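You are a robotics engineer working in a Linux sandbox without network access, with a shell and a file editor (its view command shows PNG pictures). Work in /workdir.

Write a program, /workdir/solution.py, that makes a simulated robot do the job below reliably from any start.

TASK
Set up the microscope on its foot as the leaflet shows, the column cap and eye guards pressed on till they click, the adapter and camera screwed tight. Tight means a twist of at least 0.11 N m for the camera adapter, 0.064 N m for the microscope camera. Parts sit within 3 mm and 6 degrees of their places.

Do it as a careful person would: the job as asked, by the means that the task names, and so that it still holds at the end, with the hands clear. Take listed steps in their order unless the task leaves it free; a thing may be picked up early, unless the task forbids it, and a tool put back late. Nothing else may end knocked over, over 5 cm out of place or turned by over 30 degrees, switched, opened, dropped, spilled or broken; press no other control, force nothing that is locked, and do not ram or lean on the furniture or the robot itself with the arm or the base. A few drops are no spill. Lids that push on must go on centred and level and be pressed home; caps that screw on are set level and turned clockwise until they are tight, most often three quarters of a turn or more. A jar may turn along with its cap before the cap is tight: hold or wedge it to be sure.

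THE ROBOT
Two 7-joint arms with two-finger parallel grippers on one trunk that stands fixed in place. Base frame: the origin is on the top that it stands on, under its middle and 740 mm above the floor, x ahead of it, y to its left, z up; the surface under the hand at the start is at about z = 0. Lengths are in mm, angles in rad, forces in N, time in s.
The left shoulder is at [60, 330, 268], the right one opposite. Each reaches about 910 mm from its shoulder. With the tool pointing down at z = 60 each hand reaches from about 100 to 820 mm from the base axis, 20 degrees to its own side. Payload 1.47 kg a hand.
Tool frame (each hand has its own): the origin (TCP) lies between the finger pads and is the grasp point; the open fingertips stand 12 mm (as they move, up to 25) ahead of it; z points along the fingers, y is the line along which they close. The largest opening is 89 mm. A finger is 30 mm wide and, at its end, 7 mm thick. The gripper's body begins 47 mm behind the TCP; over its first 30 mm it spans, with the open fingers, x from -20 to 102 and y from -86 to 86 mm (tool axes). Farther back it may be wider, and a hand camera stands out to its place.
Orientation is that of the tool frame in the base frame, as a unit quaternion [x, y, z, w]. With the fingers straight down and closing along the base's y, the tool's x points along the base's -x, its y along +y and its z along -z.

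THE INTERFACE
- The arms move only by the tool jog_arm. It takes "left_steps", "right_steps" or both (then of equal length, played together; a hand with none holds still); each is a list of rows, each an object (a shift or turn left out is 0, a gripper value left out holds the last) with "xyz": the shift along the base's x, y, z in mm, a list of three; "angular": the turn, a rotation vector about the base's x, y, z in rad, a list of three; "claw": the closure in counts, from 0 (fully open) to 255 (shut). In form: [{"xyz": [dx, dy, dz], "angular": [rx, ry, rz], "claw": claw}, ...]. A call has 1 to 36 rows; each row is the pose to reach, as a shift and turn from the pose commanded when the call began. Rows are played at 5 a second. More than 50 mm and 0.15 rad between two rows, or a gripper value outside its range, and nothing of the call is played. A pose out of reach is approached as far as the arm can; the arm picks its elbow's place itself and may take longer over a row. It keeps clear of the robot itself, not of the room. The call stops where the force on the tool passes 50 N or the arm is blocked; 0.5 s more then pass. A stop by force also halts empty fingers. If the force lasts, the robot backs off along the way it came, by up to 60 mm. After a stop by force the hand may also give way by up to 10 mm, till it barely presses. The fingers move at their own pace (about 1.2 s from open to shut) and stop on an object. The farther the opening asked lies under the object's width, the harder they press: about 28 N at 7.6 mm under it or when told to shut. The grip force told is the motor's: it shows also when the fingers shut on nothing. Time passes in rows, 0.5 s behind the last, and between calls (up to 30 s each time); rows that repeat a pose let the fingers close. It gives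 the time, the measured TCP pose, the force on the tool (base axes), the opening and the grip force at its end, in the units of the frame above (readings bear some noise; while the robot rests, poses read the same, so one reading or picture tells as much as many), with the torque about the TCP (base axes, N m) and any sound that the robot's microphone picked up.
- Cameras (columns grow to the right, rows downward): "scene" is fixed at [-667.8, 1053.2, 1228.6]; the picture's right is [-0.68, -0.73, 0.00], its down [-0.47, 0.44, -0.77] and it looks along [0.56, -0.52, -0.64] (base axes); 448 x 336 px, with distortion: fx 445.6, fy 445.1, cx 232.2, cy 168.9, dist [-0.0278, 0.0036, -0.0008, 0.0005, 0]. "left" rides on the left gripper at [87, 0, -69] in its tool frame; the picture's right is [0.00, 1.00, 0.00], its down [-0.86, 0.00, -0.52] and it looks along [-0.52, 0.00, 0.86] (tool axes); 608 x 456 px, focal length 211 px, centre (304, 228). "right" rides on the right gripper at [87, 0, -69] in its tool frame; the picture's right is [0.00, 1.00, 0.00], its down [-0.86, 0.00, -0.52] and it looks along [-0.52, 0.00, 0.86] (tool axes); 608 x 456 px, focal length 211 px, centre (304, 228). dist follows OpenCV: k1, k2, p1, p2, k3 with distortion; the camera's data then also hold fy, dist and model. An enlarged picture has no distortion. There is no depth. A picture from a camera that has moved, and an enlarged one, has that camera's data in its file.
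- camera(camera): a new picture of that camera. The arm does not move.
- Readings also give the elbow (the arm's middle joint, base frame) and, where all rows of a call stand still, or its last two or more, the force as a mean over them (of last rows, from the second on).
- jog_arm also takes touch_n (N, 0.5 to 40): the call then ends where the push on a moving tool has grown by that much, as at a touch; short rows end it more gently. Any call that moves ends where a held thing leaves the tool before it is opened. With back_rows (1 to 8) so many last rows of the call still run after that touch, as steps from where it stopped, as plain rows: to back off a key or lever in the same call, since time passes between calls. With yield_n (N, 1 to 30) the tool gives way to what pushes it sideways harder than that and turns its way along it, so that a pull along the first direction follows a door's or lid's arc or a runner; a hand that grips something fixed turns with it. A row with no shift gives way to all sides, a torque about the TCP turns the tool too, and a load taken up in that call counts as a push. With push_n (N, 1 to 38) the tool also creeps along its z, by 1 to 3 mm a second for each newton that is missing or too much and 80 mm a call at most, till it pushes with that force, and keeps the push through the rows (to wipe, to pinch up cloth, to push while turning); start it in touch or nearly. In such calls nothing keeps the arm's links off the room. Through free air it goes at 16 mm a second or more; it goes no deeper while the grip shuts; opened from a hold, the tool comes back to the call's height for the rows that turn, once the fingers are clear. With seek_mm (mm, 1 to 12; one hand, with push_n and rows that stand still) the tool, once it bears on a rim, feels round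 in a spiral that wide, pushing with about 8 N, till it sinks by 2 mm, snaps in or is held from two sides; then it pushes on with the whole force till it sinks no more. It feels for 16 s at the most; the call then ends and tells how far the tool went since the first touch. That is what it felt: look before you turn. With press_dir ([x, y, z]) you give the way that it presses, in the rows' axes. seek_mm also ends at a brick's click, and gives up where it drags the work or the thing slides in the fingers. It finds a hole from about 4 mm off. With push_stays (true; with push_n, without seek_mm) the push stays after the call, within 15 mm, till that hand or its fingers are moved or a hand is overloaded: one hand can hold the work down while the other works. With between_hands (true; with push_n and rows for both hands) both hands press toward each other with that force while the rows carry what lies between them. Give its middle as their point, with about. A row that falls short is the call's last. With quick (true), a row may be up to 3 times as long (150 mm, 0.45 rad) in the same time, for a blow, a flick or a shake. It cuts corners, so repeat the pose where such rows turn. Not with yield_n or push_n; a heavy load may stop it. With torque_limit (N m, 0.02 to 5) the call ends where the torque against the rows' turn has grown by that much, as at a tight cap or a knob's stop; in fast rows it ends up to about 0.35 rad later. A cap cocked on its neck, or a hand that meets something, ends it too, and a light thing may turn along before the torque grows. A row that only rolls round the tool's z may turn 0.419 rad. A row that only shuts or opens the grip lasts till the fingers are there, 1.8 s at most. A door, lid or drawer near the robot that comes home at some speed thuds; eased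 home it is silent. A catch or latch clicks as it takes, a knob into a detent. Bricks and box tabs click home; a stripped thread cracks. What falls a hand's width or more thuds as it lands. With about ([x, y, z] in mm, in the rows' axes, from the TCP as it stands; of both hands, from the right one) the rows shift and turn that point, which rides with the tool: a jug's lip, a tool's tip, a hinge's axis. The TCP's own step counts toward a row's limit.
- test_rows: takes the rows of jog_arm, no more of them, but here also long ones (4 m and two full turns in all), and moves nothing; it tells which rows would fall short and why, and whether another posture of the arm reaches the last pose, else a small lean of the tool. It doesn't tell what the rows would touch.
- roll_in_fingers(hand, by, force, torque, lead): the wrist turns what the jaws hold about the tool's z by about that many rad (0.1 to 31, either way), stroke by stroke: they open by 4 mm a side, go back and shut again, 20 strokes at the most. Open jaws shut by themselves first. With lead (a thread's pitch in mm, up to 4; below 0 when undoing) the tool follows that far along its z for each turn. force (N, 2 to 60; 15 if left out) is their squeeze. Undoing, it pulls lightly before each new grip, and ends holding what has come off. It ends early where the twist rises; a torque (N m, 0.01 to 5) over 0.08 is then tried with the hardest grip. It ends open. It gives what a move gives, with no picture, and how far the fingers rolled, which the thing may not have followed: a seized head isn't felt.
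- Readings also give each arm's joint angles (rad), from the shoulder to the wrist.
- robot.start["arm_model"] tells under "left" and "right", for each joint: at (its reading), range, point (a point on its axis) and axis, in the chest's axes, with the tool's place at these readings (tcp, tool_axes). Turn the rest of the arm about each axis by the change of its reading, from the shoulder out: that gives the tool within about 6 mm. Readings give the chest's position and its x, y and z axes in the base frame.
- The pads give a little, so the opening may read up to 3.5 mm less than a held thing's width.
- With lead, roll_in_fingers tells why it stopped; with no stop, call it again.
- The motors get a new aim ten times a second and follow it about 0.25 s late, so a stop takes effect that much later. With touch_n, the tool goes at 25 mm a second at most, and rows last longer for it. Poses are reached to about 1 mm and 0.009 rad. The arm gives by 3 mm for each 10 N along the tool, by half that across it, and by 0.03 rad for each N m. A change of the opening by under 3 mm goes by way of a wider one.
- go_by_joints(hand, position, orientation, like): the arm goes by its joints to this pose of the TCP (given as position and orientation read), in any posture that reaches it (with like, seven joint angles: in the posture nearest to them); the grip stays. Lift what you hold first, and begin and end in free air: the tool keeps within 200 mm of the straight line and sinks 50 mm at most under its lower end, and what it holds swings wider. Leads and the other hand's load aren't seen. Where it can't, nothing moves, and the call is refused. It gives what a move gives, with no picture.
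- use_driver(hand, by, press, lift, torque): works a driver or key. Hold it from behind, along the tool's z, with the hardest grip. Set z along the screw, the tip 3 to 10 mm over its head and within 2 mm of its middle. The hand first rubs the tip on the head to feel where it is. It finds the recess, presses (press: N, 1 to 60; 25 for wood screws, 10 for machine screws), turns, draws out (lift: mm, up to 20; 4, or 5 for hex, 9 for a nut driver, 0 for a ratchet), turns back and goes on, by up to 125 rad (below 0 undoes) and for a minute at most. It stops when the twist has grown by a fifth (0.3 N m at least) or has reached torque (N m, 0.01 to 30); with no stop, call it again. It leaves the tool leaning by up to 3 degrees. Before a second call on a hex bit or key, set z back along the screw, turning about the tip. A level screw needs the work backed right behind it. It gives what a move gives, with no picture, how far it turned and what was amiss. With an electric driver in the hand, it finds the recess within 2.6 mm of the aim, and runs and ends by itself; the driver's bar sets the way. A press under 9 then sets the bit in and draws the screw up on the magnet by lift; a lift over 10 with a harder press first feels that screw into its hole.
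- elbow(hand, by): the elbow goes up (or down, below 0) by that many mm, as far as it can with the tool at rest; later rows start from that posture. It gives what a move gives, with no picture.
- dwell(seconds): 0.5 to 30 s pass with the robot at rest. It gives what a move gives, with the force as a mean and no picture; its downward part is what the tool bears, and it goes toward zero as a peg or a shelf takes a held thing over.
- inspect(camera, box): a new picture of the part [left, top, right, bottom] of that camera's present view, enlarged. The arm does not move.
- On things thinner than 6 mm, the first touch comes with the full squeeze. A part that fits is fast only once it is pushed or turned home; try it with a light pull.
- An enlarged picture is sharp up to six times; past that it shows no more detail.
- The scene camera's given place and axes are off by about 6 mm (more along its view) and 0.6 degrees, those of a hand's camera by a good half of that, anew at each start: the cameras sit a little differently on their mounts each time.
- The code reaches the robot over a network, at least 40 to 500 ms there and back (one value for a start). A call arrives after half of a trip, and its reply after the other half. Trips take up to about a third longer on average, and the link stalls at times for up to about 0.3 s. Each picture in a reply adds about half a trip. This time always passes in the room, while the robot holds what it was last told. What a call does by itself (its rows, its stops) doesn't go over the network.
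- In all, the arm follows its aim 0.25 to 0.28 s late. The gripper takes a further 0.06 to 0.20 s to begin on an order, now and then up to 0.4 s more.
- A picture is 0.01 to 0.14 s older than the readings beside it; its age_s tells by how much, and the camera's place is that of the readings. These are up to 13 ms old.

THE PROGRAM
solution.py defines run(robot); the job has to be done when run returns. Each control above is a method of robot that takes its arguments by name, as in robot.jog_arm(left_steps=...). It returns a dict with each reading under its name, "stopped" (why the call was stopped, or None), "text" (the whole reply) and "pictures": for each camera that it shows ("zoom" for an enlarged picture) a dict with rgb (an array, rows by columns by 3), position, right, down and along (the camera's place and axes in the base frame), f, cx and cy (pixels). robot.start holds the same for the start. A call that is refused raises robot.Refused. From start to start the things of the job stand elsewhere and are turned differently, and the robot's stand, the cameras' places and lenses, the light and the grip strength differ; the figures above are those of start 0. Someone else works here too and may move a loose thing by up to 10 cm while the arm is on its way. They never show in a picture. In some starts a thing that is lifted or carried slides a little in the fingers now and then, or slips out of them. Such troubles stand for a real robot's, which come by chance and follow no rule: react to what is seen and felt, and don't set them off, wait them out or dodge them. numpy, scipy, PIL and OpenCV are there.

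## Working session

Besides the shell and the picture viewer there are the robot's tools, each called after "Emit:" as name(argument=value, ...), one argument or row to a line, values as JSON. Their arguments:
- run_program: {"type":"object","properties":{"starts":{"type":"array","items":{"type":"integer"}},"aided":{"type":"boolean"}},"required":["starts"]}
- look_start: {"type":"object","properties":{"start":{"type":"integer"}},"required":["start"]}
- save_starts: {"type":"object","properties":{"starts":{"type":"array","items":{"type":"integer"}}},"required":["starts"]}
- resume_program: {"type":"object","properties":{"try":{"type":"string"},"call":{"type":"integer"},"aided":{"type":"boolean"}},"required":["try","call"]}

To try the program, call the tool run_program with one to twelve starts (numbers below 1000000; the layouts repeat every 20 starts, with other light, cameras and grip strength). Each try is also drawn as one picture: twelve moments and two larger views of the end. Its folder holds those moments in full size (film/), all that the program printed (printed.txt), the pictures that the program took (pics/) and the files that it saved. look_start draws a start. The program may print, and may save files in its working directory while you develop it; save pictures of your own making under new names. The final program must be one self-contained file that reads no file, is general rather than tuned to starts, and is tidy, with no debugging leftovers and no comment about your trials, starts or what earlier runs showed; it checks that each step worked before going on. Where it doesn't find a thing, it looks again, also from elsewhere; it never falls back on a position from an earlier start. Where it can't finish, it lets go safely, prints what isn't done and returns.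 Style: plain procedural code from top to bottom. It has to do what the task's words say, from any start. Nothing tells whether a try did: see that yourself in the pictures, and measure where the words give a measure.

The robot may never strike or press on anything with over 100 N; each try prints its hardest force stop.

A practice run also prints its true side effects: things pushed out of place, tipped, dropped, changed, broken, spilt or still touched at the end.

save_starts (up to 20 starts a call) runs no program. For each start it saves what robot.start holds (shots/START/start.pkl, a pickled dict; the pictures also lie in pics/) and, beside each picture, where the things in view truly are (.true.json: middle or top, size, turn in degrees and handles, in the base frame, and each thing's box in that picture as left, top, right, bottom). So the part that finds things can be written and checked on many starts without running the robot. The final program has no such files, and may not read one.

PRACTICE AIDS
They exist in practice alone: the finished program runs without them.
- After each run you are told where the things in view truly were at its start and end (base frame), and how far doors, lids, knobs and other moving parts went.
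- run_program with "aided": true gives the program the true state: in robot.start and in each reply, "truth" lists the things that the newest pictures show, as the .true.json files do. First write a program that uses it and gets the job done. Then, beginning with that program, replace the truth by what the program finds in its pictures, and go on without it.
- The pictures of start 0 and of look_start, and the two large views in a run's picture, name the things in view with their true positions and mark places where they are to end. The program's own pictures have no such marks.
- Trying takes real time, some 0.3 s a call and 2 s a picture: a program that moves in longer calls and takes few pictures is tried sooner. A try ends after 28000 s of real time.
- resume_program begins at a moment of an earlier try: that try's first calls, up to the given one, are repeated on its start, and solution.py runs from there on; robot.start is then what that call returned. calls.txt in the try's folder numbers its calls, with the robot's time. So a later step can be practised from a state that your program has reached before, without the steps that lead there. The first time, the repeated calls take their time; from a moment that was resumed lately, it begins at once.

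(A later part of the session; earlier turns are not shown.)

```bash
cd /workdir && cat src/80_job.py
```

```text
# ------------------------------------------------------------------ handling

def grip_to(robot, hand, gap):
    play(robot, hand, [measured(hand)], gap)


def holding(hand, thing):
    return 'held' in thing and -4 < readings[hand + '_finger_gap'] - thing['width'] < 3


def forget(thing):
    things[:] = [other for other in things if other is not thing]


def let_go(robot, hand, thing, way):
    """Opens the fingers a little and draws the hand back by way."""
    grip_to(robot, hand, min(89, max(thing['width'], readings[hand + '_finger_gap']) + 10))
    thing.pop('held', None)
    goal = shifted(measured(hand), way)
    play(robot, hand, line(measured(hand), goal, 15) + [goal])


def take(robot, plan):
    """Looks at a part from just above it, grips it and lifts it. True if the hand holds it."""
    hand, thing = plan['hand'], plan['thing']
    kind, way, gap = thing['kind'], way_out(thing), min(89, plan['width'] + SPARE)
    thing.update(pose=plan['start'], width=plan['width'])
    tool = thing['pose'] @ plan['tool']
    if not travel(robot, hand, shifted(tool, way), gap):
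        failures.append((hand, tool))
        return False
    settle(robot, hand, shifted(tool, way), 3)
    if 'way' not in thing:
        pose, support = hunt_resting(look(robot, hand, bounds(kind, thing['pose'], 3)), thing)
        note('seen', kind, pose, support, apart(pose, thing['pose']))
        if support < SEEN:
            forget(thing)
            search(robot, kind, centre_of(thing), hand)
            return False
        if SYMMETRY[kind] > 4:
            pose = pose @ frame(yaw=-np.degrees(turn_of(inv(thing['pose']) @ pose)[2]))
        thing['pose'], (distance, angle) = pose, apart(pose, thing['pose'])
        if distance > 6 or angle > 10:
            return False
    tool = thing['pose'] @ plan['tool']
    above = shifted(tool, way)
    if play(robot, hand, line(measured(hand), above) + line(above, tool, 5), touch_n=6):
        settle(robot, hand, tool, 1.2)
        grip_to(robot, hand, 0)
        thing['held'] = inv(measured(hand)) @ thing['pose']
        thing['held'][1, 3] = inv(plan['tool'])[1, 3]
        note('gripped', measured(hand)[:3, 3] - tool[:3, 3], readings[hand + '_finger_gap'], readings[hand + '_grasp_force'], np.array(readings[hand + '_ft_force']))
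        if holding(hand, thing):
            play(robot, hand, line(tool, shifted(tool, thing.pop('way', [0, 0, 30])), 10))
        if holding(hand, thing):
            return True
    note('MISSED', kind, readings['stopped'], measured(hand)[:3, 3] - tool[:3, 3], readings[hand + '_finger_gap'])
    failures.append((hand, tool))
    let_go(robot, hand, thing, (above - measured(hand))[:3, 3])
    thing.pop('way', None)
    return False


def set_down(robot, hand, thing, pose):
    """Stands a held part on the table in a pose, feeling for the table. True if it did."""
    if not travel(robot, hand, shifted(pose, [0, 0, 35]) @ inv(thing['held']), load=thing):
        failures.append((hand, pose @ inv(thing['held'])))
        return False
    play(robot, hand, [measured(hand)])
    measure_held(look(robot, hand, bounds(thing['kind'], measured(hand) @ thing['held'], 6)), thing)
    above, below = (shifted(pose, [0, 0, z]) @ inv(thing['held']) for z in (20, -4))
    play(robot, hand, line(measured(hand), above, 8) + line(above, below, 2.5), touch_n=4)
    note('set down', thing['kind'], measured(hand) @ thing['held'], said())
    if not holding(hand, thing):
        return False
    thing['pose'] = pose
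    let_go(robot, hand, thing, [0, 0, 50])
    return True


def put_aside(robot, hand, thing):
    """Stands a held part on a free spot, in whichever turn suits the hand."""
    for place in free_spots(thing):
        poses = upright_at(thing['kind'], place)
        _, k = best_stance(hand, poses @ inv(thing['held']), thing['width'] + 10, np.array([0, 0, 40.]),
                           [other for other in things if other is not thing], 12)
        if k is not None and holding(hand, thing):
            set_down(robot, hand, thing, poses[k])


def press(robot, hand, axis, force, **options):
    """Pushes against an axis' direction. True if a click was heard."""
    play(robot, hand, [measured(hand)] * 7, push_n=force, press_dir=(-axis).tolist(), **options)
    return clicked()


def clicked():
    return any(word in readings.pop('heard', '') for word in ['snap'])


def screw_on(robot, hand, thing, step):
    """Turns a held part clockwise in strokes till it resists with the step's torque. True if it does."""
    key = hand + " joints allow a turn about the tool's z of"
    total = 0
    for _ in range(8):
        part = measured(hand) @ thing['held']
        angles = np.arange(0.08, min(np.pi, readings[key][0] - 0.3), 0.08)
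        rows = [part @ frame(yaw=-np.degrees(angle)) @ inv(thing['held']) for angle in angles]
        play(robot, hand, rows, push_n=5, torque_limit=step['torque'])
        note('turned', measured(hand), np.array(readings[hand + '_wrist_torque']), np.array(readings[hand + '_ft_force']), readings[key], said())
        if not holding(hand, thing):
            return False
        if 'torque' in (readings['stopped'] or ''):
            return True
        grip_to(robot, hand, 72)
        part = measured(hand) @ thing['held']
        angles = np.arange(0, min(np.pi, -readings[key][1] - 0.3) // (np.pi / 2) * 90 + 1, 7.5)
        play(robot, hand, [part @ frame(yaw=angle) @ inv(thing['held']) for angle in angles])
        grip_to(robot, hand, 0)
    return False


def insert(robot, hand, thing, step, seat):
    """Lowers a held part into its seat, feels for the way in if need be and presses it home. True if it is."""
    axis, home = seat[:3, 2], seat @ inv(thing['held'])

    def to_go(tag=None):
        off = carry(inv(seat), (measured(hand) @ thing['held'])[:3, 3])
        if tag:
            note(tag, off, np.array(readings[hand + '_ft_force']) @ seat[:3, :3], np.array(readings[hand + '_wrist_torque']) @ seat[:3, :3], readings[hand + '_finger_gap'], said())
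        return off[2] - step.get('short', 0)

    start, entered, stop = (shifted(home, axis * z) for z in (step['depth'] + 3.5, step['depth'] - 5, step.get('short', -3)))
    play(robot, hand, line(measured(hand), start, 6))
    settle(robot, hand, start, 0.7)
    to_go('aligned')
    readings.pop('heard', None)
    play(robot, hand, line(start, entered, 1.5) + line(entered, stop, 5), touch_n=5)
    click = clicked()
    to_go('touch')
    left = np.inf
    while holding(hand, thing) and 1.2 < to_go() < left - 1:
        left = to_go()
        click |= press(robot, hand, axis, 8)
        to_go('push')
    if holding(hand, thing) and to_go() > 1.5 + step.get('thread', 0) and step['depth'] > 3 and not click:
        click |= press(robot, hand, axis, step['force'], seek_mm=3)
        to_go('seek')
    for force in (step['force'], step['force'] + 6) if 'click' in step else ():
        if holding(hand, thing) and not click:
            click = press(robot, hand, axis, force)
            to_go('press')
    if not holding(hand, thing):
        return False
    if 'click' in step:
        return click
    if 'torque' in step:
        return to_go() < step['thread'] + 1.5 and screw_on(robot, hand, thing, step)
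    if to_go() > 1.5:
        view = look(robot, hand, bounds(thing['kind'], measured(hand) @ thing['held'], 6))
        measure_held(view, thing)
    return abs(to_go()) < 1.5 or -3 < to_go() < 0


def put(robot, plan, step, place):
    """Brings a held part to its place on the part that bears it, and fits it. True if that worked."""
    hand, thing, bearer = plan['hand'], plan['thing'], built[step['on']]
    lift = frame(z=step['depth'] + HOVER)
    if travel(robot, hand, bearer['pose'] @ place @ lift @ inv(thing['held']), load=thing):
        for _ in range(3):
            play(robot, hand, [measured(hand)])
            thing['pose'] = measured(hand) @ thing['held']
            mouth = carry(bearer['pose'] @ place @ lift, corners(thing['kind']) * [1.4, 1.4, 0] - [0, 0, 30])
            view = look(robot, hand, np.vstack([bounds(thing['kind'], thing['pose'], 3), mouth]))
            if not (holding(hand, thing) and measure_held(view, thing) and measure_fitted(view, bearer)):
                break
            if insert(robot, hand, thing, step, bearer['pose'] @ place):
                return True
            if not holding(hand, thing):
                break
            seat = bearer['pose'] @ place
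            rise = step['depth'] + HOVER - (inv(seat) @ measured(hand) @ thing['held'])[2, 3]
            play(robot, hand, line(measured(hand), shifted(measured(hand), seat[:3, 2] * rise), 5))
    failures.append((hand, plan['end'] @ plan['tool']))
    return False


def in_place(thing, seat):
    off = inv(seat) @ thing['pose']
    point = middle(thing['kind'])
    angle = np.degrees(np.arccos(min(off[2, 2], 1))) if SYMMETRY[thing['kind']] > 2 else apart(seat, thing['pose'])[1]
    return norm(carry(off, point) - point) < 2.5 and angle < 5


def do_step(robot, step):
    """Fits the part of one step, trying again as things turn out. True if it sits in its place."""
    kind, bearer = step['kind'], built[step['on']]
    failures.clear()
    for _ in range(10):
        if not loose(kind) and not search(robot, kind, centre_of(built[0])):
            return False
        plan = plan_step(step)
        note('PLAN', kind, plan['cost'], plan.get('hand'), plan.get('tool'), plan.get('relay') and (plan['thing']['kind'], plan['end']))
        if 'hand' not in plan:
            return False
        if not take(robot, plan):
            continue
        hand, thing, place = plan['hand'], plan['thing'], inv(bearer['pose']) @ plan['end']
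        if plan.get('relay'):
            if set_down(robot, hand, thing, plan['end']):
                continue
            fitted = False
        else:
            fitted = put(robot, plan, step, place)
        if not fitted and holding(hand, thing):
            put_aside(robot, hand, thing)
            if 'held' not in thing:
                continue
        seat, last = bearer['pose'] @ place, measured(hand) @ thing['held']
        note('RELEASE' if fitted else 'LOST', last, readings[hand + '_finger_gap'], said())
        let_go(robot, hand, thing, seat[:3, 2] * 55 if fitted else [0, 0, 55])
        if not plan.get('relay') and norm((last - seat)[:2, 3]) < 60:
            thing['pose'] = seat
            view = look(robot, hand, np.vstack([bounds(kind, seat, 8), bounds(kind, last)]))
            measure_fitted(view, bearer)
            seat = bearer['pose'] @ place
            if measure_seated(view, thing, step, seat):
                if in_place(thing, seat) and (fitted or 'click' not in step and 'torque' not in step):
                    thing['on'] = bearer
                    built.append(thing)
                    return True
                continue
        forget(thing)
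        search(robot, thing['kind'], last[:3, 3], hand)
    return False


# ------------------------------------------------------------------ the job

# The leaflet's steps: each part, the number of the step whose part bears it, its seat on that part,
# how far before the seat the two first meet, and the push that brings it home.
STEPS = [{'kind': 'clamp', 'on': 0, 'seat': frame(0, -15, 18), 'depth': 2, 'force': 10},
         {'kind': 'board', 'on': 1, 'seat': frame(z=12.5), 'depth': 2.5, 'force': 5},
         {'kind': 'lamp', 'on': 0, 'seat': frame(-64, -15, 18), 'depth': 13.3, 'force': 15},
         {'kind': 'lamp', 'on': 0, 'seat': frame(64, -15, 18, 180), 'depth': 13.3, 'force': 15},
         {'kind': 'column', 'on': 0, 'seat': frame(0, 80, 18), 'depth': 60, 'force': 15},
         {'kind': 'sleeve', 'on': 5, 'seat': frame(z=60), 'depth': 134, 'force': 10, 'short': 48},
         {'kind': 'bracket', 'on': 5, 'seat': frame(z=96), 'depth': 98, 'force': 15},
         {'kind': 'cap', 'on': 5, 'seat': frame(z=186), 'depth': 8, 'force': 20, 'click': True},
         {'kind': 'zoom', 'on': 7, 'seat': frame(0, -95, -11.7), 'depth': 30, 'force': 12},
         {'kind': 'head', 'on': 9, 'seat': frame(z=83), 'depth': 13, 'force': 12},
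         {'kind': 'eyepiece', 'on': 10, 'seat': TUBES[0] @ frame(z=-20), 'depth': 20, 'force': 12},
         {'kind': 'eyepiece', 'on': 10, 'seat': TUBES[1] @ frame(z=-20), 'depth': 20, 'force': 12},
         {'kind': 'guard', 'on': 11, 'seat': frame(z=44), 'depth': 5, 'force': 16, 'click': True},
         {'kind': 'guard', 'on': 12, 'seat': frame(z=44), 'depth': 5, 'force': 16, 'click': True},
         {'kind': 'adapter', 'on': 10, 'seat': frame(0, 22.4, 47.8), 'depth': 7.2, 'force': 8, 'thread': 8, 'torque': 0.15},
         {'kind': 'camera', 'on': 15, 'seat': frame(z=30), 'depth': 4.5, 'force': 8, 'thread': 5, 'torque': 0.09}]


def clear_hands(robot):
    """Puts down whatever a hand still holds, and parks both."""
    for hand in sorted(HANDS, key=parked):
        for thing in loose():
            if holding(hand, thing):
                put_aside(robot, hand, thing)
        if not parked(hand):
            travel(robot, hand, parking(hand))


def run(robot):
    readings.update(robot.start)
    mounts.update(left=MOUNT, right=MOUNT)
    if get_to_know(robot):
        while len(built) <= len(STEPS) and do_step(robot, STEPS[len(built) - 1]):
            pass
        clear_hands(robot)
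    undone = ['foot'] * (not built) + [step['kind'] for step in STEPS[max(0, len(built) - 1):]]
    print('Not done: ' + ', '.join(undone) if undone else 'The microscope is set up.')
```

```bash
cd /workdir && cat src/70_look.py
```

```text
# ------------------------------------------------------------------ getting about and looking

def tidy_elbow(robot, hand):
    """Raises an elbow that has swung out to the side."""
    if abs(readings[hand + '_joint angles'][2]) > 0.7:
        readings.update(robot.elbow(hand=hand, by=150))
        note('elbow', hand, np.array(readings[hand + '_joint angles']), np.array(readings[hand + '_elbow']))


def untangle(robot, hand):
    """Lifts a hand that is stuck, and takes it by its joints to its parking pose."""
    play(robot, hand, line(measured(hand), raised(hand, measured(hand), 400)))
    goal = shifted(parking(hand), [0, 0, 60])
    try:
        readings.update(robot.go_by_joints(hand=hand, position=goal[:3, 3].tolist(), like=posture(hand, goal)[0].tolist(),
                                           orientation=Rotation.from_matrix(goal[:3, :3]).as_quat().tolist()))
    except robot.Refused:
        readings.update(robot.elbow(hand=hand, by=150))
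    note('untangled', hand, measured(hand), np.array(readings[hand + '_joint angles']))


def travel(robot, hand, goal, gap=None, load=None):
    """Takes a hand to a goal, the other hand being parked first. True if it got there, with its load."""
    other = other_hand(hand)
    if not parked(other):
        tidy_elbow(robot, other)
        if not play(robot, other, route(other, parking(other)), 89):
            untangle(robot, other)
    for attempt in range(2):
        tidy_elbow(robot, hand)
        arrived = play(robot, hand, route(hand, goal, load), gap)
        note('travel', hand, goal, arrived, readings['stopped'], measured(hand)[:3, 3] - goal[:3, 3], np.array(readings[hand + '_joint angles']))
        if arrived or attempt or 'force' in (readings['stopped'] or '') or load and not holding(hand, load):
            return arrived
        untangle(robot, hand)


def look(robot, hand, points=None):
    """A view from a hand's camera, enlarged to the given points."""
    view = {'hand': hand, 'tool': measured(hand), 'f': robot.start['pictures'][hand]['f'], 'centre': np.array([303.5, 227.5])}
    size = np.array([304., 228.])
    centre, half = size, size
    if points is not None:
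        pixels = np.clip(project(view, points)[0], 0, 2 * size)
        half = size * np.clip((np.ptp(pixels, axis=0) / 2 + 14) / size, 1 / 6, 1).max()
        centre = np.clip((pixels.min(0) + pixels.max(0)) / 2, half, 2 * size - half)
    picture = robot.inspect(camera=hand, box=np.append(centre - half, centre + half).tolist())['pictures']['zoom']
    return view_of(hand, picture, readings[hand + '_position'], readings[hand + '_finger_gap'])


def bounds(kind, pose, margin=0):
    """Points that enclose a part."""
    return carry(pose, corners(kind) + margin * np.sign(corners(kind) - middle(kind)))


def neighbours(thing):
    return [(other['kind'], other['pose']) for other in things
            if other is not thing and norm(centre_of(other) - centre_of(thing)) < 260]


def survey(robot):
    """Pictures of the whole table from both hands."""
    views = []
    for hand in HANDS:
        high = shifted(measured(hand), [0, 0, max(0, 320 - measured(hand)[2, 3])])
        play(robot, hand, line(measured(hand), high) + arc(hand, high, parking(hand)), 89)
        views.append(look(robot, hand))
    for hand in HANDS:
        side = SIDE[hand]
        for x, y, yaw in ((300, 243, -90), (490, 137, 90), (490, 487, 90)):
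            goal = hanging(x, side * y, 320, side * yaw)
            play(robot, hand, arc(hand, measured(hand), goal) + [goal])
            views.append(look(robot, hand))
        if hand == HANDS[0]:
            play(robot, hand, arc(hand, measured(hand), parking(hand)))
    return views


def look_at(robot, hands, point, earlier):
    """Takes one of these hands to where its camera sees a point, from another side than the earlier poses.

    Gives that hand, or None.
    """
    best = 9, None, None
    for hand, height, away in itertools.product(hands, (215, 300, 390), (0, 80, 160, 240)):
        for yaw in range(0, 360, 30):
            tool = hanging(point[0], point[1], height, yaw) @ frame(away - 20)
            cost = away / 200 + (height - 215) / 150 + 0.4 * parked(hand) + 2 * sum(1 + tool[:3, 0] @ T[:3, 0] for T in earlier)
            extra, found = best_stance(hand, tool[None], 89, np.zeros(3), things, min(4, best[0] - cost))
            if found is not None:
                best = cost + extra, hand, tool
    _, hand, tool = best
    if hand:
        earlier.append(tool)
        if travel(robot, hand, tool, 89) and play(robot, hand, [tool]):
            return hand
    return None


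def calibrate(robot, foot):
    """Finds how the cameras sit on their mounts, from views of the foot from several sides."""
    views = []
    for hand in HANDS[::-1]:
        earlier = []
        for _ in range(3):
            if look_at(robot, [hand], centre_of(foot), earlier):
                views.append(look(robot, hand, bounds('foot', foot['pose'])))
    foot['pose'] = max(turned(foot['pose'], 2), key=lambda pose: fit_resting(views, 'foot', pose, 7)[1])
    foot['pose'], support = fit_resting(views, 'foot', foot['pose'], 7, calibrate=True)
    note('calibrated', foot['pose'], support, [inv(MOUNT) @ mounts[hand] for hand in HANDS])
    return support > 0.5


def get_to_know(robot):
    """Finds the table, the foot, the loose parts and what else is in the way. True if the foot was found."""
    views = survey(robot)
    for hand in HANDS:
        learn_table_tint(hand, [view for view in views if view['hand'] == hand])
    find_table(views)
    for _, pose in spot(views, 'foot', np.eye(4), room['table'])[:3]:
        mounts.update(left=MOUNT, right=MOUNT)
        foot = {'kind': 'foot', 'pose': fit_resting(views, 'foot', pose, 7, calibrate=True)[0], 'on': None}
        things[:] = [foot]
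        map_clutter(views)
        if calibrate(robot, foot):
            built.append(foot)
            take_stock(views, list(GRIPS), room['table'])
            map_clutter(views)
            note(room['table'], [(thing['kind'], thing['pose']) for thing in things], [kind for kind in GRIPS if wanted(kind)])
            return True
    return False


def recognise(robot, hand, kind, place):
    """Looks round a place for a part, in any rest, from where a hand is; True if a closer look confirms one."""
    wide, region = look(robot, hand), np.repeat(place[:2], 2) + [-190, 190, -190, 190]
    claims = [(score, {'kind': kind, 'pose': pose}) for rest in rests(kind) + [frame(z=12)] * (kind == 'board')
              for score, pose in spot([wide], kind, rest, region)[:4] if score > 0.5]
    claims = [thing for _, thing in sorted(claims, key=lambda claim: -claim[0])
              if not any(overlaps(thing, other) for other in things)]
    for _ in range(3):
        near = [thing for thing in claims if norm(centre_of(thing) - centre_of(claims[0])) < radius(kind)]
        claims = [thing for thing in claims if all(thing is not other for other in near)]
        if near:
            view = look(robot, hand, bounds(kind, near[0]['pose'], 12))
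            pose, support = max((hunt_resting(view, thing) for thing in near), key=lambda fit: fit[1])
            note('recognise', kind, pose, support, len(near))
            if support > SEEN:
                things.append({'kind': kind, 'pose': pose})
                return True
    return False


def search(robot, kind, place, hand=None):
    """Looks for a part at a place, first from where a hand is, then from other sides and all over the table."""
    if hand and recognise(robot, hand, kind, place):
        return True
    x0, x1, y0, y1 = np.clip(room['table'], [0, 0, -800, -800], 800)
    places = itertools.product(np.linspace(x0 + 100, x1 - 140, 3), np.linspace(y0 + 100, y1 - 100, 6))
    earlier = []
    for k, point in enumerate([place[:2]] * 2 + sorted(places, key=lambda point: norm(point - place[:2]))):
        hand = look_at(robot, HANDS, point, earlier if k < 2 else [])
        if hand and recognise(robot, hand, kind, np.array(point)):
            return True
    return False


def hunt_resting(view, thing):
    """Fits a loose part, which may have slid or turned on what it rests on."""
    return hunt_edges(view, thing['kind'], thing['pose'], frame(*centre_of(thing)),
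                      [4, 4, 0.04, 0.02, 0.02, 6], neighbours(thing))


def shift_fitted(thing, change):
    """Moves a fitted part, and all that is built on it."""
    thing['pose'] = change @ thing['pose']
    for other in things:
        if other.get('on') is thing:
            shift_fitted(other, change)


def measure_fitted(view, thing):
    """Brings a fitted part's pose up to date, after that of the part that bears it. True if it was seen."""
    for part in filter(None, (thing['on'], thing)):
        axes = part['pose'] @ frame(*middle(part['kind']))
        pose, support = hunt_edges(view, part['kind'], part['pose'], axes, [1.6, 1.6, 0.8, 0.6, 0.6, 1.5], neighbours(part))
        note('  measured', part['kind'], inv(axes) @ pose @ frame(*middle(part['kind'])), support)
        if support > SEEN:
            shift_fitted(part, pose @ inv(part['pose']))
    return support > SEEN


def measure_held(view, thing):
    """Measures how a part lies between the fingers. True if it was seen."""
    pose, support = hunt_edges(view, thing['kind'], view['tool'] @ thing['held'], view['tool'] @ frame(z=12),
                               [4, 0.4, 6, 0.3, 8, 0.5])
    note('  held', thing['kind'], inv(view['tool']) @ pose @ inv(thing['held']), support)
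    if support > SEEN:
        thing.update(pose=pose, held=inv(view['tool']) @ pose)
    return support > SEEN


def measure_seated(view, thing, step, seat):
    """Looks for a part in its seat or on the way into it. True if it was seen."""
    fits = []
    for lift in np.linspace(0, step['depth'], int(step['depth'] / 8) + 2):
        pose = seat @ frame(z=lift)
        fits.append(hunt_edges(view, thing['kind'], pose, pose @ frame(*middle(thing['kind'])),
                               [1.5, 1.5, 3, 2, 2, 2], neighbours(thing)))
        if fits[-1][1] > 0.75:
            break
    pose, support = max(fits, key=lambda fit: fit[1])
    note('  seated', thing['kind'], inv(seat) @ pose, support)
    if support > SEEN:
        thing.update(pose=pose, way=seat[:3, 2] * max(step['depth'] + HOVER - (inv(seat) @ pose)[2, 3], 50))
    return support > SEEN
```

```bash
cd /workdir && cat src/20_parts.py src/40_arms.py src/50_room.py
```

```text
# ------------------------------------------------------------------ shapes

def outline(w, d, r, z):
    """36 points round a rectangle with rounded corners."""
    angle = (np.arange(4)[:, None] + np.linspace(0, 1, 9)) * np.pi / 2
    r = np.clip(r, 0.05, min(w, d) / 2 - 1e-3)
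    x = np.array([[1], [-1], [-1], [1]]) * (w / 2 - r) + r * np.cos(angle)
    y = np.array([[1], [1], [-1], [-1]]) * (d / 2 - r) + r * np.sin(angle)
    return np.stack([x.ravel(), y.ravel(), np.full(36, float(z))], 1)


def block(shade, w, d, r, z0, z1, top=0., bottom=0., hole=None, at=np.eye(4)):
    """A rounded prism with bevels at its top and bottom, and points along its facets' edges.

    hole is (width, depth, corner radius, lead-in), open at the top.
    """
    rings = [(w - 2 * bottom, d - 2 * bottom, r - bottom, z0)] if bottom else []
    rings += [(w, d, r, z0 + bottom), (w, d, r, z1 - top)]
    if top:
        rings.append((w - 2 * top, d - 2 * top, r - top, z1))
    hull = np.concatenate([outline(*ring)[::2] for ring in rings])
    if hole:
        hw, hd, hr, lead = hole
        rings += [(hw + 2 * lead, hd + 2 * lead, hr + lead, z1), (hw, hd, hr, z1 - lead), (hw, hd, hr, z0)]
    corners = np.array([outline(*ring) for ring in rings])
    along, up = np.roll(corners, -1, 1) - corners, corners[1:] - corners[:-1]
    sides = unit(np.cross(along[:-1] + along[1:], up))
    flat = np.broadcast_to([0., 0., 1.], (1, 36, 3))
    facets = np.concatenate([-flat, sides, flat])
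    start, step, one, other = (np.concatenate(pair).reshape(-1, 3) for pair in (
        (corners, corners[:-1]), (along, up), (facets[:-1], sides), (facets[1:], np.roll(sides, 1, 1))))
    counts = (norm(step) / 2 + np.arange(len(step)) * 0.618 % 1).astype(int) * (norm(step) > 0.1)
    k = np.repeat(np.arange(len(step)), counts)
    share = (np.concatenate([np.arange(count) for count in counts]) + 0.5) / counts[k]
    points, turn = start[k] + share[:, None] * step[k], at[:3, :3].T
    ring = np.concatenate([np.arange(len(rings)), np.arange(1, len(rings))]).repeat(36)[k]
    return {'shade': shade, 'into': inv(at), 'size': (w, d, r, z0, z1), 'hole': hole, 'hull': carry(at, hull),
            'points': carry(at, points), 'tangents': unit(step[k]) @ turn, 'facets': (one[k] @ turn, other[k] @ turn),
            'in hole': (ring == len(rings) - 1) & bool(hole)}


def disc(shade, d, z0, z1, top=0., bottom=0., bore=None, at=np.eye(4)):
    """A round block; bore is (diameter, lead-in)."""
    return block(shade, d, d, d / 2, z0, z1, top, bottom, bore and (bore[0], bore[0], bore[0] / 2, bore[1]), at)


def rod(shade, d, start, end, top=0.):
    at = frame(*start)
    at[:3, :3] = Rotation.align_vectors([np.subtract(end, start)], [[0, 0, 1]])[0].as_matrix()
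    return disc(shade, d, 0, norm(np.subtract(end, start)), top, at=at)


def distance_to(shape, points):
    """Signed distance from points to a shape's blocks, their holes filled."""
    nearest = np.inf
    for solid in shape:
        w, d, r, z0, z1 = solid['size']
        local = carry(solid['into'], points)
        flat = np.abs(local[..., :2]) - [w / 2 - r, d / 2 - r]
        side = norm(np.maximum(flat, 0)) + np.minimum(flat.max(-1), 0) - r
        end = np.maximum(z0 - local[..., 2], local[..., 2] - z1)
        outside = np.hypot(np.maximum(side, 0), np.maximum(end, 0))
        nearest = np.minimum(nearest, outside + np.minimum(np.maximum(side, end), 0))
    return nearest


# The parts, each upright with its origin under the feature that it is fitted by.
BOTH = (1, -1)
TUBES = [frame(side * 31, -41, 60.4, roll=35) for side in BOTH]
SHAPES = {
    'foot': [block('white', 164, 220, 20, 0, 18, 2),
             block('white', 53, 43, 6, 18, 78, hole=(36.6, 26.6, 0.3, 2), at=frame(y=80)),
             block('black', 90, 64, 3, 18, 20, hole=(81, 55, 0.3, 0.5), at=frame(y=-15))]
    + [block('metal', 8, 14, 1, 18, 31.3, 1, at=frame(side * 64, -15)) for side in BOTH],
    'clamp': [block('yellow', 80, 54, 3, 0, 12.5, 1, 1)]
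    + [block('black', 10, 42.5, 1, 12.5, 15, at=frame(side * 31.4)) for side in BOTH]
    + [block('black', 10, 6, 1, 12.5, 15, at=frame(i * 23.2, j * 18.4)) for i in BOTH for j in BOTH],
    'board': [block('green', 52, 30, 1.5, 0, 1.6), block('metal', 19, 24, 0.3, 1.6, 3, at=frame(-13.5)),
              block('black', 12, 12, 0.2, 1.6, 2.6, at=frame(9))],
    'lamp': [block('black', 25.4, 31.4, 5, 0, 23, 1.5), rod('metal', 6.2, (0, 0, 23), (-3.9, 0, 43)),
             rod('metal', 6.2, (-3.9, 0, 43), (-0.9, 0, 57.2)), rod('metal', 6.2, (-0.9, 0, 57.2), (8.3, 0, 62.7)),
             rod('black', 15, (8.3, 0, 62.7), (22.5, 0, 51.6))],
    'column': [block('steel', 36, 26, 2, 0, 184, 1.5, 1.5), disc('metal', 14, 184, 194, 1.5),
               block('black', 5, 26.4, 0.2, 20, 170)],
    'sleeve': [block('blue', 46.8, 36.8, 4.3, 0, 36, hole=(36.8, 26.8, 0.3, 1.6))],
    'bracket': [block('white', 50.8, 40.4, 5, 0, 64, hole=(36.8, 26.6, 0.3, 0.1)),
                block('white', 44.3, 44.6, 3, 0, 44, 2, at=frame(y=-44)),
                disc('white', 65.8, 0, 14.2, bore=(48, 2), at=frame(y=-95))]
    + [rod('black', 34.5, (side * 22, -42, 24), (side * 37.7, -42, 24), 2) for side in BOTH],
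    'cap': [disc('black', 30, 0, 14, 2.7)],
    'zoom': [block('white', 54, 56, 7, 26.7, 83, 1.5, 1), disc('black', 46.6, 0, 26.7),
             block('metal', 32, 24, 2, 83, 96, 1.8)]
    + [rod('black', 24, (side * 27, 0, 42.4), (side * 37, 0, 42.4), 1.5) for side in BOTH],
    'head': [block('black', 53.8, 55.6, 3, 0, 15.3), block('white', 54, 72, 7, 15.3, 47.8, 3.9, 2, at=frame(y=8.3)),
             disc('metal', 22, 47.8, 55, 1.5, at=frame(y=22.4)), disc('black', 15.7, 55, 55.2, at=frame(y=22.4))]
    + [disc('black', 31.9, -22.9, 0, bore=(23.6, 1.5), at=tube) for tube in TUBES]
    + [disc('white', 38, -44, -22.9, 2.8, 3, at=tube) for tube in TUBES],
    'eyepiece': [disc('metal', 23, 0, 20, 0, 0.8), disc('black', 30.2, 20, 44, 0.8, 0.8),
                 disc('black', 26, 44, 49, 1.5), disc('lens', 17.6, 49, 49.2)],
    'guard': [disc('black', 35, 0, 14, bore=(26.6, 2.2))],
    'adapter': [disc('metal', 32, 0, 30, 1.5), disc('black', 23.8, 30, 34.5, 1)],
    'camera': [disc('black', 34, 0, 8), block('blue', 46, 46, 5, 8, 40, 1.5, 1.5)],
}

# How many turns about its axis leave a part looking the same.
SYMMETRY = {'foot': 1, 'clamp': 2, 'board': 1, 'lamp': 1, 'column': 2, 'sleeve': 2, 'bracket': 1, 'cap': 24,
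            'zoom': 2, 'head': 1, 'eyepiece': 24, 'guard': 24, 'adapter': 24, 'camera': 4}


# ------------------------------------------------------------------ arms

SIDE = {'left': 1, 'right': -1}
readings = {}       # the newest value of each reading


def measured(hand):
    T = np.eye(4)
    T[:3, :3] = Rotation.from_quat(readings[hand + '_orientation']).as_matrix()
    T[:3, 3] = readings[hand + '_position']
    return T


def other_hand(hand):
    return HANDS[1 - HANDS.index(hand)]


def shoulder(hand):
    return np.add(readings['arm_model'][hand]['point'][0], readings['chest position'])


def hanging(x, y, z, yaw):
    """The tool pointing down, with its camera looking toward yaw."""
    return frame(x, y, z, yaw, 180)


def parking(hand):
    return hanging(240, SIDE[hand] * 620, 340, -SIDE[hand] * 90)


def parked(hand):
    return apart(measured(hand), parking(hand))[0] < 20


def posture(hand, T):
    """For a pose or a stack of poses: the joint angles with the elbow up (not a number if out of reach),
    and points along the underside of the forearm."""
    x, z = T[..., :3, 0], T[..., :3, 2]
    flange = T[..., :3, 3] - 247 * z - shoulder(hand)
    upper, lower, up = 293 + 52.5j, 342.5 - 77.5j, np.array([0, 0, 1.])
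    forearm = unit(flange * [1, 1, 0])
    for _ in range(6):
        offset = unit(forearm - z * (forearm * z).sum(-1)[..., None])
        wrist = flange - 76 * offset
        outward = unit(wrist * [1, 1, 0])
        target = wrist[..., 2] + 1j * norm(wrist[..., :2])
        cosine = (abs(target) ** 2 - abs(upper) ** 2 - abs(lower) ** 2) / (2 * abs(upper * lower))
        elbow = np.arccos(np.clip(cosine, -1, 1)) + np.angle(upper / lower)
        lean = np.angle(target / (upper + lower * np.exp(1j * elbow)))
        forearm = outward * np.sin(lean + elbow)[..., None] + up * np.cos(lean + elbow)[..., None]
    hinge, level = np.cross(offset, z), np.cross(up, outward)

    def angle(a, b, axis):
        return SIDE[hand] * np.arctan2((np.cross(a, b) * axis).sum(-1), (a * b).sum(-1))

    joints = [angle([1, 0, 0], outward, -up), lean, 0 * lean, elbow, angle(level, hinge, -forearm),
              np.arccos((forearm * z).sum(-1)), angle(offset, x, -z)]
    underside = [shoulder(hand) + wrist - back * forearm + aside * level - [0, 0, 55 - abs(aside) / 2]
                 for back in range(-30, 240, 30) for aside in (-50, -25, 0, 25, 50)]
    return np.where(abs(cosine)[..., None] < 1, np.stack(joints, -1), np.nan), np.stack(underside, -2)


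def strain(hand, T):
    """How awkward a pose is for an arm: near 0 when easy, infinite when out of reach."""
    joints = posture(hand, T)[0]
    slack = np.minimum(joints - [-2.2, -1.9, -3, 0.55, -2.7, 0.1, -2.9], [2.2, 1.95, 3, 3.26, 2.7, 3, 2.9] - joints)
    return np.where((slack > 0).all(-1), (np.maximum(0, 1 - slack / 0.6) ** 2).sum(-1), np.inf)


def line(A, B, pace=40.):
    """Poses from A (left out) to B, one a row."""
    distance, angle = apart(A, B)
    count = int(max(distance / pace, angle / 7)) + 1
    step = np.append(inv(A)[:3] @ B[:, 3], turn_of(inv(A) @ B))
    return [A @ nudge(step * (k + 1) / count) for k in range(count)]


def arc(hand, A, B):
    """Poses from A to B round the shoulder, turning the way that the last joint allows."""
    centre = shoulder(hand)
    (ax, ay, az), (bx, by, bz) = A[:3, 3] - centre, B[:3, 3] - centre
    start, swing = np.arctan2(ay, ax), np.arctan2(by, bx) - np.arctan2(ay, ax)
    roll = np.nan_to_num(posture(hand, B)[0][6] - readings[hand + '_joint angles'][6])
    yaw = np.degrees(swing + SIDE[hand] * roll)
    rest = turn_of(inv(A) @ frame(yaw=-yaw) @ B)
    ra, rb = np.hypot(ax, ay), np.hypot(bx, by)
    length = norm([swing * max(ra, rb), rb - ra, bz - az])
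    count = int(max(length / 40, (abs(yaw) + np.degrees(norm(rest))) / 7)) + 1
    poses = []
    for s in np.linspace(0, 1, count + 1)[1:]:
        T = frame(yaw=yaw * s) @ A @ nudge(np.append([0, 0, 0], rest * s))
        radius, bearing = ra + (rb - ra) * s, start + swing * s
        T[:3, 3] = centre + [radius * np.cos(bearing), radius * np.sin(bearing), az + (bz - az) * s]
        poses.append(T)
    return poses


def play(robot, hand, poses, gap=None, **options):
    """Plays poses as rows, with the fingers gap apart. True if the hand got to the last one without a stop."""
    for first in range(0, len(poses), 20):
        start, chunk = measured(hand), poses[first:first + 20]
        claw = {} if gap is None else {'claw': int(np.clip(round(255 * (1 - gap / 89)), 0, 255))}
        rows = [{'xyz': (T - start)[:3, 3].tolist(), 'angular': turn_of(T @ inv(start)).tolist(), **claw} for T in chunk]
        readings.update(robot.jog_arm(**{hand + '_steps': rows}, **options))
        distance, angle = apart(chunk[-1], measured(hand))
        if readings['stopped'] or distance > 8 or angle > 3:
            return False
    return True


def settle(robot, hand, goal, within=0.8):
    """Corrects a hand's pose till it reads within so many mm of a nearby goal."""
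    for _ in range(3):
        distance, angle = apart(measured(hand), goal)
        if distance < within and angle < within:
            break
        play(robot, hand, line(measured(hand), goal))

# ------------------------------------------------------------------ what is where

COUNTS = {'lamp': 2, 'eyepiece': 2, 'guard': 2}
GRID = np.stack(np.meshgrid(np.arange(-250, 900, 10.), np.arange(-1000, 1000, 10.), indexing='ij'), -1)
things = []         # each part found, with its kind and pose; a fitted one also has the part that it is on
built = []          # the foot and the parts fitted so far, in their order
room = {}           # the table's extent, and the heights of whatever else stands on it


def find_table(views):
    """Measures how far the bare table reaches; the wall rises at its far edge."""
    xs, ys = np.arange(-200, 900, 5), np.arange(-1000, 1000, 5)
    bare = coverage(views, ['table'], np.stack(np.meshgrid(xs, ys, [0]), -1)[:, :, 0]) > 0.6
    bare = cv2.morphologyEx(np.uint8(bare), cv2.MORPH_OPEN, np.ones((5, 5)))
    xs, ys = xs[bare.sum(0) > 25], ys[bare.sum(1) > 15]
    room['table'] = np.array([xs.min(), xs.max(), ys.min(), ys.max()])


def centre_of(thing):
    return carry(thing['pose'], middle(thing['kind']))


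def skin(shape):
    """Sparse points along the edges of a shape."""
    return np.concatenate([solid['points'][::7] for solid in shape])


def overlaps(thing, other):
    points = carry(thing['pose'], np.vstack([skin(SHAPES[thing['kind']]), middle(thing['kind'])]))
    return distance_to(SHAPES[other['kind']], carry(inv(other['pose']), points)).min() < -4


def loose(kind=None):
    return [thing for thing in things if 'on' not in thing and kind in (None, thing['kind'])]


def wanted(kind):
    return COUNTS.get(kind, 1) - sum(thing['kind'] == kind for thing in things)


def take_stock(views, kinds, region):
    """Adds the parts of these kinds that the views show; where two claim one spot, the better fit wins."""
    claims = []
    for kind in kinds:
        rest = frame(z=12 if kind == 'board' else 0)
        for score, pose in spot(views, kind, rest, region):
            if score > 0.58:
                pose, support = fit_resting(views, kind, pose, 4)
                claims.append((score + support / 2, support, {'kind': kind, 'pose': pose}))
    for merit, support, thing in sorted(claims, key=lambda claim: -claim[0]):
        if support > 0.36 and wanted(thing['kind']) and not any(overlaps(thing, other) for other in things):
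            things.append(thing)


def map_clutter(views):
    """Heights of all that is not a known part: space where no view sees the table behind it."""
    levels = np.arange(10, 300, 14.)
    space = np.stack(np.broadcast_arrays(GRID[..., :1], GRID[..., 1:], levels), -1).reshape(-1, len(levels), 3)
    free, foreign = 0, 0
    for view in views:
        fits, eye, ahead = colours(view), camera_pose(view)[:3, 3], rays(view)
        x, y, _ = np.moveaxis(eye + (ahead - eye) * eye[2] / np.maximum(eye[2] - ahead[..., 2:], 1e-3), 2, 0)
        strange = fits['open'] * (1 - fits['table']) * (x > room['table'][0]) * (y > room['table'][2])
        for thing in things:
            for solid in SHAPES[thing['kind']]:
                pixels, depth = project(view, carry(thing['pose'], solid['hull']))
                if depth.min() > 20:
                    cv2.fillConvexPoly(strange, cv2.convexHull(np.int32(pixels)), 0)
        pixels, _ = project(view, space)
        free = free + (sample(cv2.erode(fits['table'] * fits['open'], np.ones((3, 3))), pixels) > 0.5)
        foreign = foreign + (sample(cv2.erode(strange, np.ones((5, 5))), pixels) > 0.7)
    solid = np.logical_and.accumulate(free == 0, 1) & (foreign >= 2)
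    room['clutter'] = (solid * (levels + 7)).max(1).reshape(GRID.shape[:2])


def cell_of(points):
    cells = np.clip(np.round((points[..., :2] - GRID[0, 0]) / 10), 0, np.array(GRID.shape[:2]) - 1).astype(int)
    return cells[..., 0], cells[..., 1]


def skyline(obstacles):
    """Heights of the given things and the arms' bases, widened by a margin."""
    heights = np.zeros(GRID.shape[:2], np.float32)
    hulls = [carry(thing['pose'], solid['hull']) for thing in obstacles for solid in SHAPES[thing['kind']]]
    for hull in sorted(hulls + [solid['hull'] for solid in arm_bases()], key=lambda hull: hull[:, 2].max()):
        cv2.fillConvexPoly(heights, cv2.convexHull(np.int32(np.column_stack(cell_of(hull)[::-1]))), hull[:, 2].max())
    return cv2.dilate(heights, np.ones((3, 3)))


@functools.cache
def robot_beside(hand):
    """What a hand has to keep clear of on the robot; the parked left arm's shoulder juts out toward the work."""
    return arm_bases() + [disc('white', 200 if hand == 'left' else 310, 190, 560, at=frame(*shoulder(other_hand(hand))[:2]))]


def clearance(shape, pose, way, obstacles):
    """The least distance from a shape to the given things and the wall, while it shifts by way."""
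    shifts = np.linspace(0, 1, 4)[:, None, None] * way
    points = (carry(pose, skin(shape)) + shifts).reshape(-1, 3)
    least = room['table'][1] - points[:, 0].max()
    for thing in obstacles:
        near = points[norm(points - centre_of(thing)) < radius(thing['kind']) + 25]
        if len(near):
            other = SHAPES[thing['kind']]
            least = min(least, distance_to(other, carry(inv(thing['pose']), near)).min(),
                        distance_to(shape, carry(inv(pose), carry(thing['pose'], skin(other)) - shifts)).min())
    return least


def clutter_cost(points):
    """Grows with how deep points lie in the clutter."""
    depth = room['clutter'][cell_of(points)] - points[..., 2]
    return float(np.sqrt(np.clip(depth, 0, 60).mean(-1)).max())
```

```bash
cd /workdir && cat src/60_plan.py
```

```text
# ------------------------------------------------------------------ choosing grips and ways

# Where a part can be gripped: the yaw of the line of closing, the width there, the point between
# the pads, and the lowest level on the part that the fingers may reach down to.
GRIPS = {'clamp': [(90, 54, (0, 0, 8), 4.5)],
         'board': [(90, 30, (0, 0, 1.5), -0.7)],
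         'lamp': [(90, 31.4, (2, 0, 17), 9)],
         'column': [(90, 26, (0, 0, 166), 145), (0, 36, (0, 0, 166), 145)],
         'sleeve': [(0, 46.8, (0, 0, 30), 25), (90, 36.8, (0, 0, 30), 25)],
         'bracket': [(0, 75.4, (0, -47, 26), 10)],
         'cap': [(0, 30, (0, 0, 8), 3)],
         'zoom': [(0, 54, (0, 0, 72), 58), (90, 56, (0, 0, 74), 62)],
         'head': [(0, 54, (0, 19, 34), 20)],
         'eyepiece': [(0, 30, (0, 0, 33), 23)],
         'guard': [(0, 35, (0, 0, 8), 3)],
         'adapter': [(0, 32, (0, 0, 21), 12)],
         'camera': [(0, 46, (0, 0, 27), 16)]}
SPARE = 14          # how much wider than a part the fingers open
HOVER = 12          # how far before its seat's mouth a held part is looked at
failures = []       # hands and tool poses with which something went wrong


def grips_of(kind, steepest=45, on_table=False):
    """The ways to hold a part, the plainest first; each has the tool's pose in the part's frame."""
    grips = []
    for rank, (yaw, width, point, lowest) in enumerate(GRIPS[kind]):
        for flip, tilt in itertools.product((90, 270)[:1 + SYMMETRY[kind] % 2], (0, 15, -15, 30, -30, 45, -45)):
            lean, aside = np.radians(abs(tilt)), 7 * np.sign(tilt) * (point[2] < 25)
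            floor = min(lowest, 1.5) if on_table else lowest
            bite = (point[2] - floor - (16 - abs(aside)) * np.sin(lean)) / np.cos(lean)
            if bite > 0 and abs(tilt) <= steepest:
                tool = frame(*point, yaw + flip, 180 + tilt) @ frame(aside, 0, min(bite, 20) - finger_tip(width))
                grips.append({'tool': tool, 'width': width, 'cost': rank * 0.2 + abs(tilt) / (25 if on_table else 12)})
    return sorted(grips, key=lambda grip: grip['cost'])


def turned(pose, count):
    """A pose turned about its own z to so many even steps."""
    return pose @ np.array([frame(yaw=yaw) for yaw in np.arange(0, 360, 360 / count)])


def best_stance(hand, tools, gap, back, obstacles, limit=np.inf):
    """Of a stack of poses that a hand comes in to from back (a shift): the least cost, and which pose has it."""
    shape, heights, best = gripper_shape(round(gap)), skyline(obstacles), (limit, None)
    costs = np.maximum(strain(hand, tools), strain(hand, shifted(tools, back)))
    for failed_hand, failed in failures:
        costs += 2.5 * (failed_hand == hand) * (norm((tools - failed)[:, :3] @ [[40, 0], [0, 0], [0, 0], [0, 1]]).max(-1) < 20)
    for k in np.argsort(costs):
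        if costs[k] >= best[0]:
            break
        points, forearm = carry(tools[k], skin(shape)), posture(hand, tools[k])[1]
        cost = costs[k] + clutter_cost(np.array([points, points + back / 2])) + clutter_cost(forearm)
        cost += max(0, (heights[cell_of(forearm)] - forearm[:, 2]).max() + 10) / 5
        if cost < best[0] and points[:, 2].min() > 1:
            least = clearance(shape, tools[k], back, obstacles)
            from_robot = distance_to(robot_beside(hand), np.vstack([points, points + back, points + 2 * back, forearm])).min()
            cost += 3 * max(0, 1 - least / 8) ** 2 + max(0, 1 - from_robot / 25) ** 2 * 4
            if cost < best[0] and least > 0.2:
                best = cost, k
    return best


def way_out(thing):
    """The shift from a grip to where the fingers stand clear of the part."""
    return thing.get('way', np.array([0, 0, 45 if thing['kind'] == 'column' else 75.]))


def plan_carry(thing, grips, ends, way_in, limit, obstacles):
    """The easiest hand and grip to take a part and bring it to one of a stack of poses, from way_in away."""
    kind, others = thing['kind'], [other for other in obstacles if other is not thing]
    starts, best = turned(thing['pose'], SYMMETRY[kind]), {'cost': limit}
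    for grip, hand in itertools.product(grips, HANDS):
        gap = min(89, grip['width'] + SPARE)
        base = grip['cost'] + norm(centre_of(thing) - shoulder(hand)) / 5000 + 0.15 * parked(hand)
        taking, start = best_stance(hand, starts @ grip['tool'], gap, way_out(thing), others, best['cost'] - base)
        if start is not None:
            giving, end = best_stance(hand, ends @ grip['tool'], gap, way_in, others, best['cost'] - base - taking)
            if end is not None:
                best = dict(grip, cost=base + taking + giving, thing=thing, hand=hand, start=starts[start], end=ends[end])
    return best


def plan_fitting(thing, step, limit):
    """The easiest way to bring a part straight to its seat."""
    short, kind = step.get('short', 0), thing['kind']
    goal = built[step['on']]['pose'] @ step['seat'] @ frame(z=short)
    grips = grips_of(kind, 0 if 'click' in step or 'torque' in step else 30)
    plan = plan_carry(thing, grips, turned(goal, SYMMETRY[kind]), goal[:3, 2] * (step['depth'] + HOVER - short), limit, things)
    return dict(plan, end=plan['end'] @ frame(z=-short)) if 'hand' in plan else plan


def free_spots(thing):
    """A few places on the table with room round them, where both hands reach well."""
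    x0, x1, y0, y1 = room['table']
    taken = (skyline(things) > 0) | (room['clutter'] > 0) | ((GRID < [x0, y0]) | (GRID > [x1, y1])).any(-1)
    space = 10 * cv2.distanceTransform(np.uint8(~taken), cv2.DIST_L2, 5) - radius(thing['kind'])
    costs = np.maximum(0, 90 - space) / 25 + np.maximum(0, 170 - norm(GRID - centre_of(built[0])[:2])) / 50
    costs += sum(np.maximum(0, np.abs(norm(GRID - shoulder(hand)[:2]) - 460) - 170) / 100 for hand in HANDS)
    costs += norm(GRID - centre_of(thing)[:2]) / 2000 + np.where(space < 15, np.inf, 0)
    spots = []
    while len(spots) < 4 and costs.min() < np.inf:
        spots.append(GRID.reshape(-1, 2)[costs.argmin()])
        costs[norm(GRID - spots[-1]) < 130] = np.inf
    return spots


def upright_at(kind, place):
    """Poses in which a part stands with its middle over a place on the table."""
    return turned(frame(*place), 24) @ frame(*-middle(kind)[:2])


def plan_relay(thing, step, limit):
    """The easiest way to stand a part on a free spot, from where it can be fitted if a step is given."""
    kind, best = thing['kind'], {'cost': limit}
    for place in free_spots(thing) if kind != 'board' else ():
        plan = plan_carry(thing, grips_of(kind, on_table=True), upright_at(kind, place), np.array([0, 0, 40.]),
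                          best['cost'] - 1.5, things)
        if 'hand' in plan:
            start, thing['pose'], way = thing['pose'], plan['end'], thing.pop('way', None)
            cost = 1.5 + plan['cost'] + (plan_fitting(thing, step, best['cost'])['cost'] if step else 0)
            thing.update({'pose': start} if way is None else {'pose': start, 'way': way})
            if cost < best['cost']:
                best = dict(plan, cost=cost, relay=True)
    return best


def plan_clearing(thing, limit):
    """The easiest way to move aside a loose part that keeps the hand from this one."""
    best, grips = {'cost': limit}, grips_of(thing['kind'], on_table=True)
    for other in loose():
        if other is not thing and norm(centre_of(other) - centre_of(thing)) < 200:
            rest = [one for one in things if one is not other]
            taking = plan_carry(thing, grips, turned(thing['pose'], SYMMETRY[thing['kind']]), way_out(thing), best['cost'], rest)
            plan = plan_relay(other, None, best['cost'] - taking['cost'] - 4)
            if 'hand' in plan:
                best = dict(plan, cost=plan['cost'] + taking['cost'] + 4)
    return best


def plan_step(step):
    """The easiest next carry toward a step: straight to the seat, by way of a free spot, or of a part in the way."""
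    best = {'cost': 16}
    for thing in loose(step['kind']):
        best = min(best, plan_fitting(thing, step, best['cost']), key=lambda plan: plan['cost'])
    for thing in loose(step['kind']):
        if best['cost'] > 2:
            best = min(best, plan_relay(thing, step, best['cost']), key=lambda plan: plan['cost'])
        if best['cost'] > 7:
            best = min(best, plan_clearing(thing, best['cost']), key=lambda plan: plan['cost'])
    return best


def raised(hand, T, height):
    """A pose lifted to a height, and drawn toward the shoulder as far as the arm needs."""
    T = shifted(T, [0, 0, max(0, height - T[2, 3])])
    inward = unit((shoulder(hand) - T[:3, 3]) * [1, 1, 0])
    for _ in range(8):
        if posture(hand, T)[0][3] > 0.75:
            break
        T = shifted(T, 20 * inward)
    return T


def route(hand, goal, load=None):
    """Poses that take a hand up, over all in the way and down to the goal; load is the part that it holds."""
    start = measured(hand)
    points = skin(gripper_shape(round(readings[hand + '_finger_gap'])))
    if load:
        points = np.vstack([points, carry(load['held'], skin(SHAPES[load['kind']]))])
    heights = skyline([thing for thing in things if thing is not load])
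    lowest = max(start[2, 3], goal[2, 3])
    best = np.inf, None
    for height, (pull_a, pull_b) in itertools.product(np.arange(lowest, max(lowest + 1, 480), 35), ((0, 0), (1, 0), (0, 1))):
        cost = (height - lowest) / 300 + 0.3 * (pull_a + pull_b)
        if cost >= best[0]:
            continue
        up, over = raised(hand, start, height), raised(hand, goal, height)
        a, b = (shifted(T, [-pull * max(0, T[0, 3] - 350) / 2, 0, 0]) for T, pull in ((up, pull_a), (over, pull_b)))
        across = line(up, a) + arc(hand, a, b) + line(b, over)
        swept = np.hstack([[carry(T, points) for T in across], posture(hand, np.array(across))[1]])
        overlap = heights[cell_of(swept)] + 20 - swept[..., 2]
        cost += max(0, overlap.max()) / 4 + max(0, swept[..., 0].max() - room['table'][1]) / 4
        cost += 2 * clutter_cost(swept - [0, 0, 20]) + 0.5 * np.mean([clutter_cost(one - [0, 0, 20]) for one in swept])
        if cost < best[0]:
            best = cost, line(start, up) + across + line(over, goal)
    return best[1]
```

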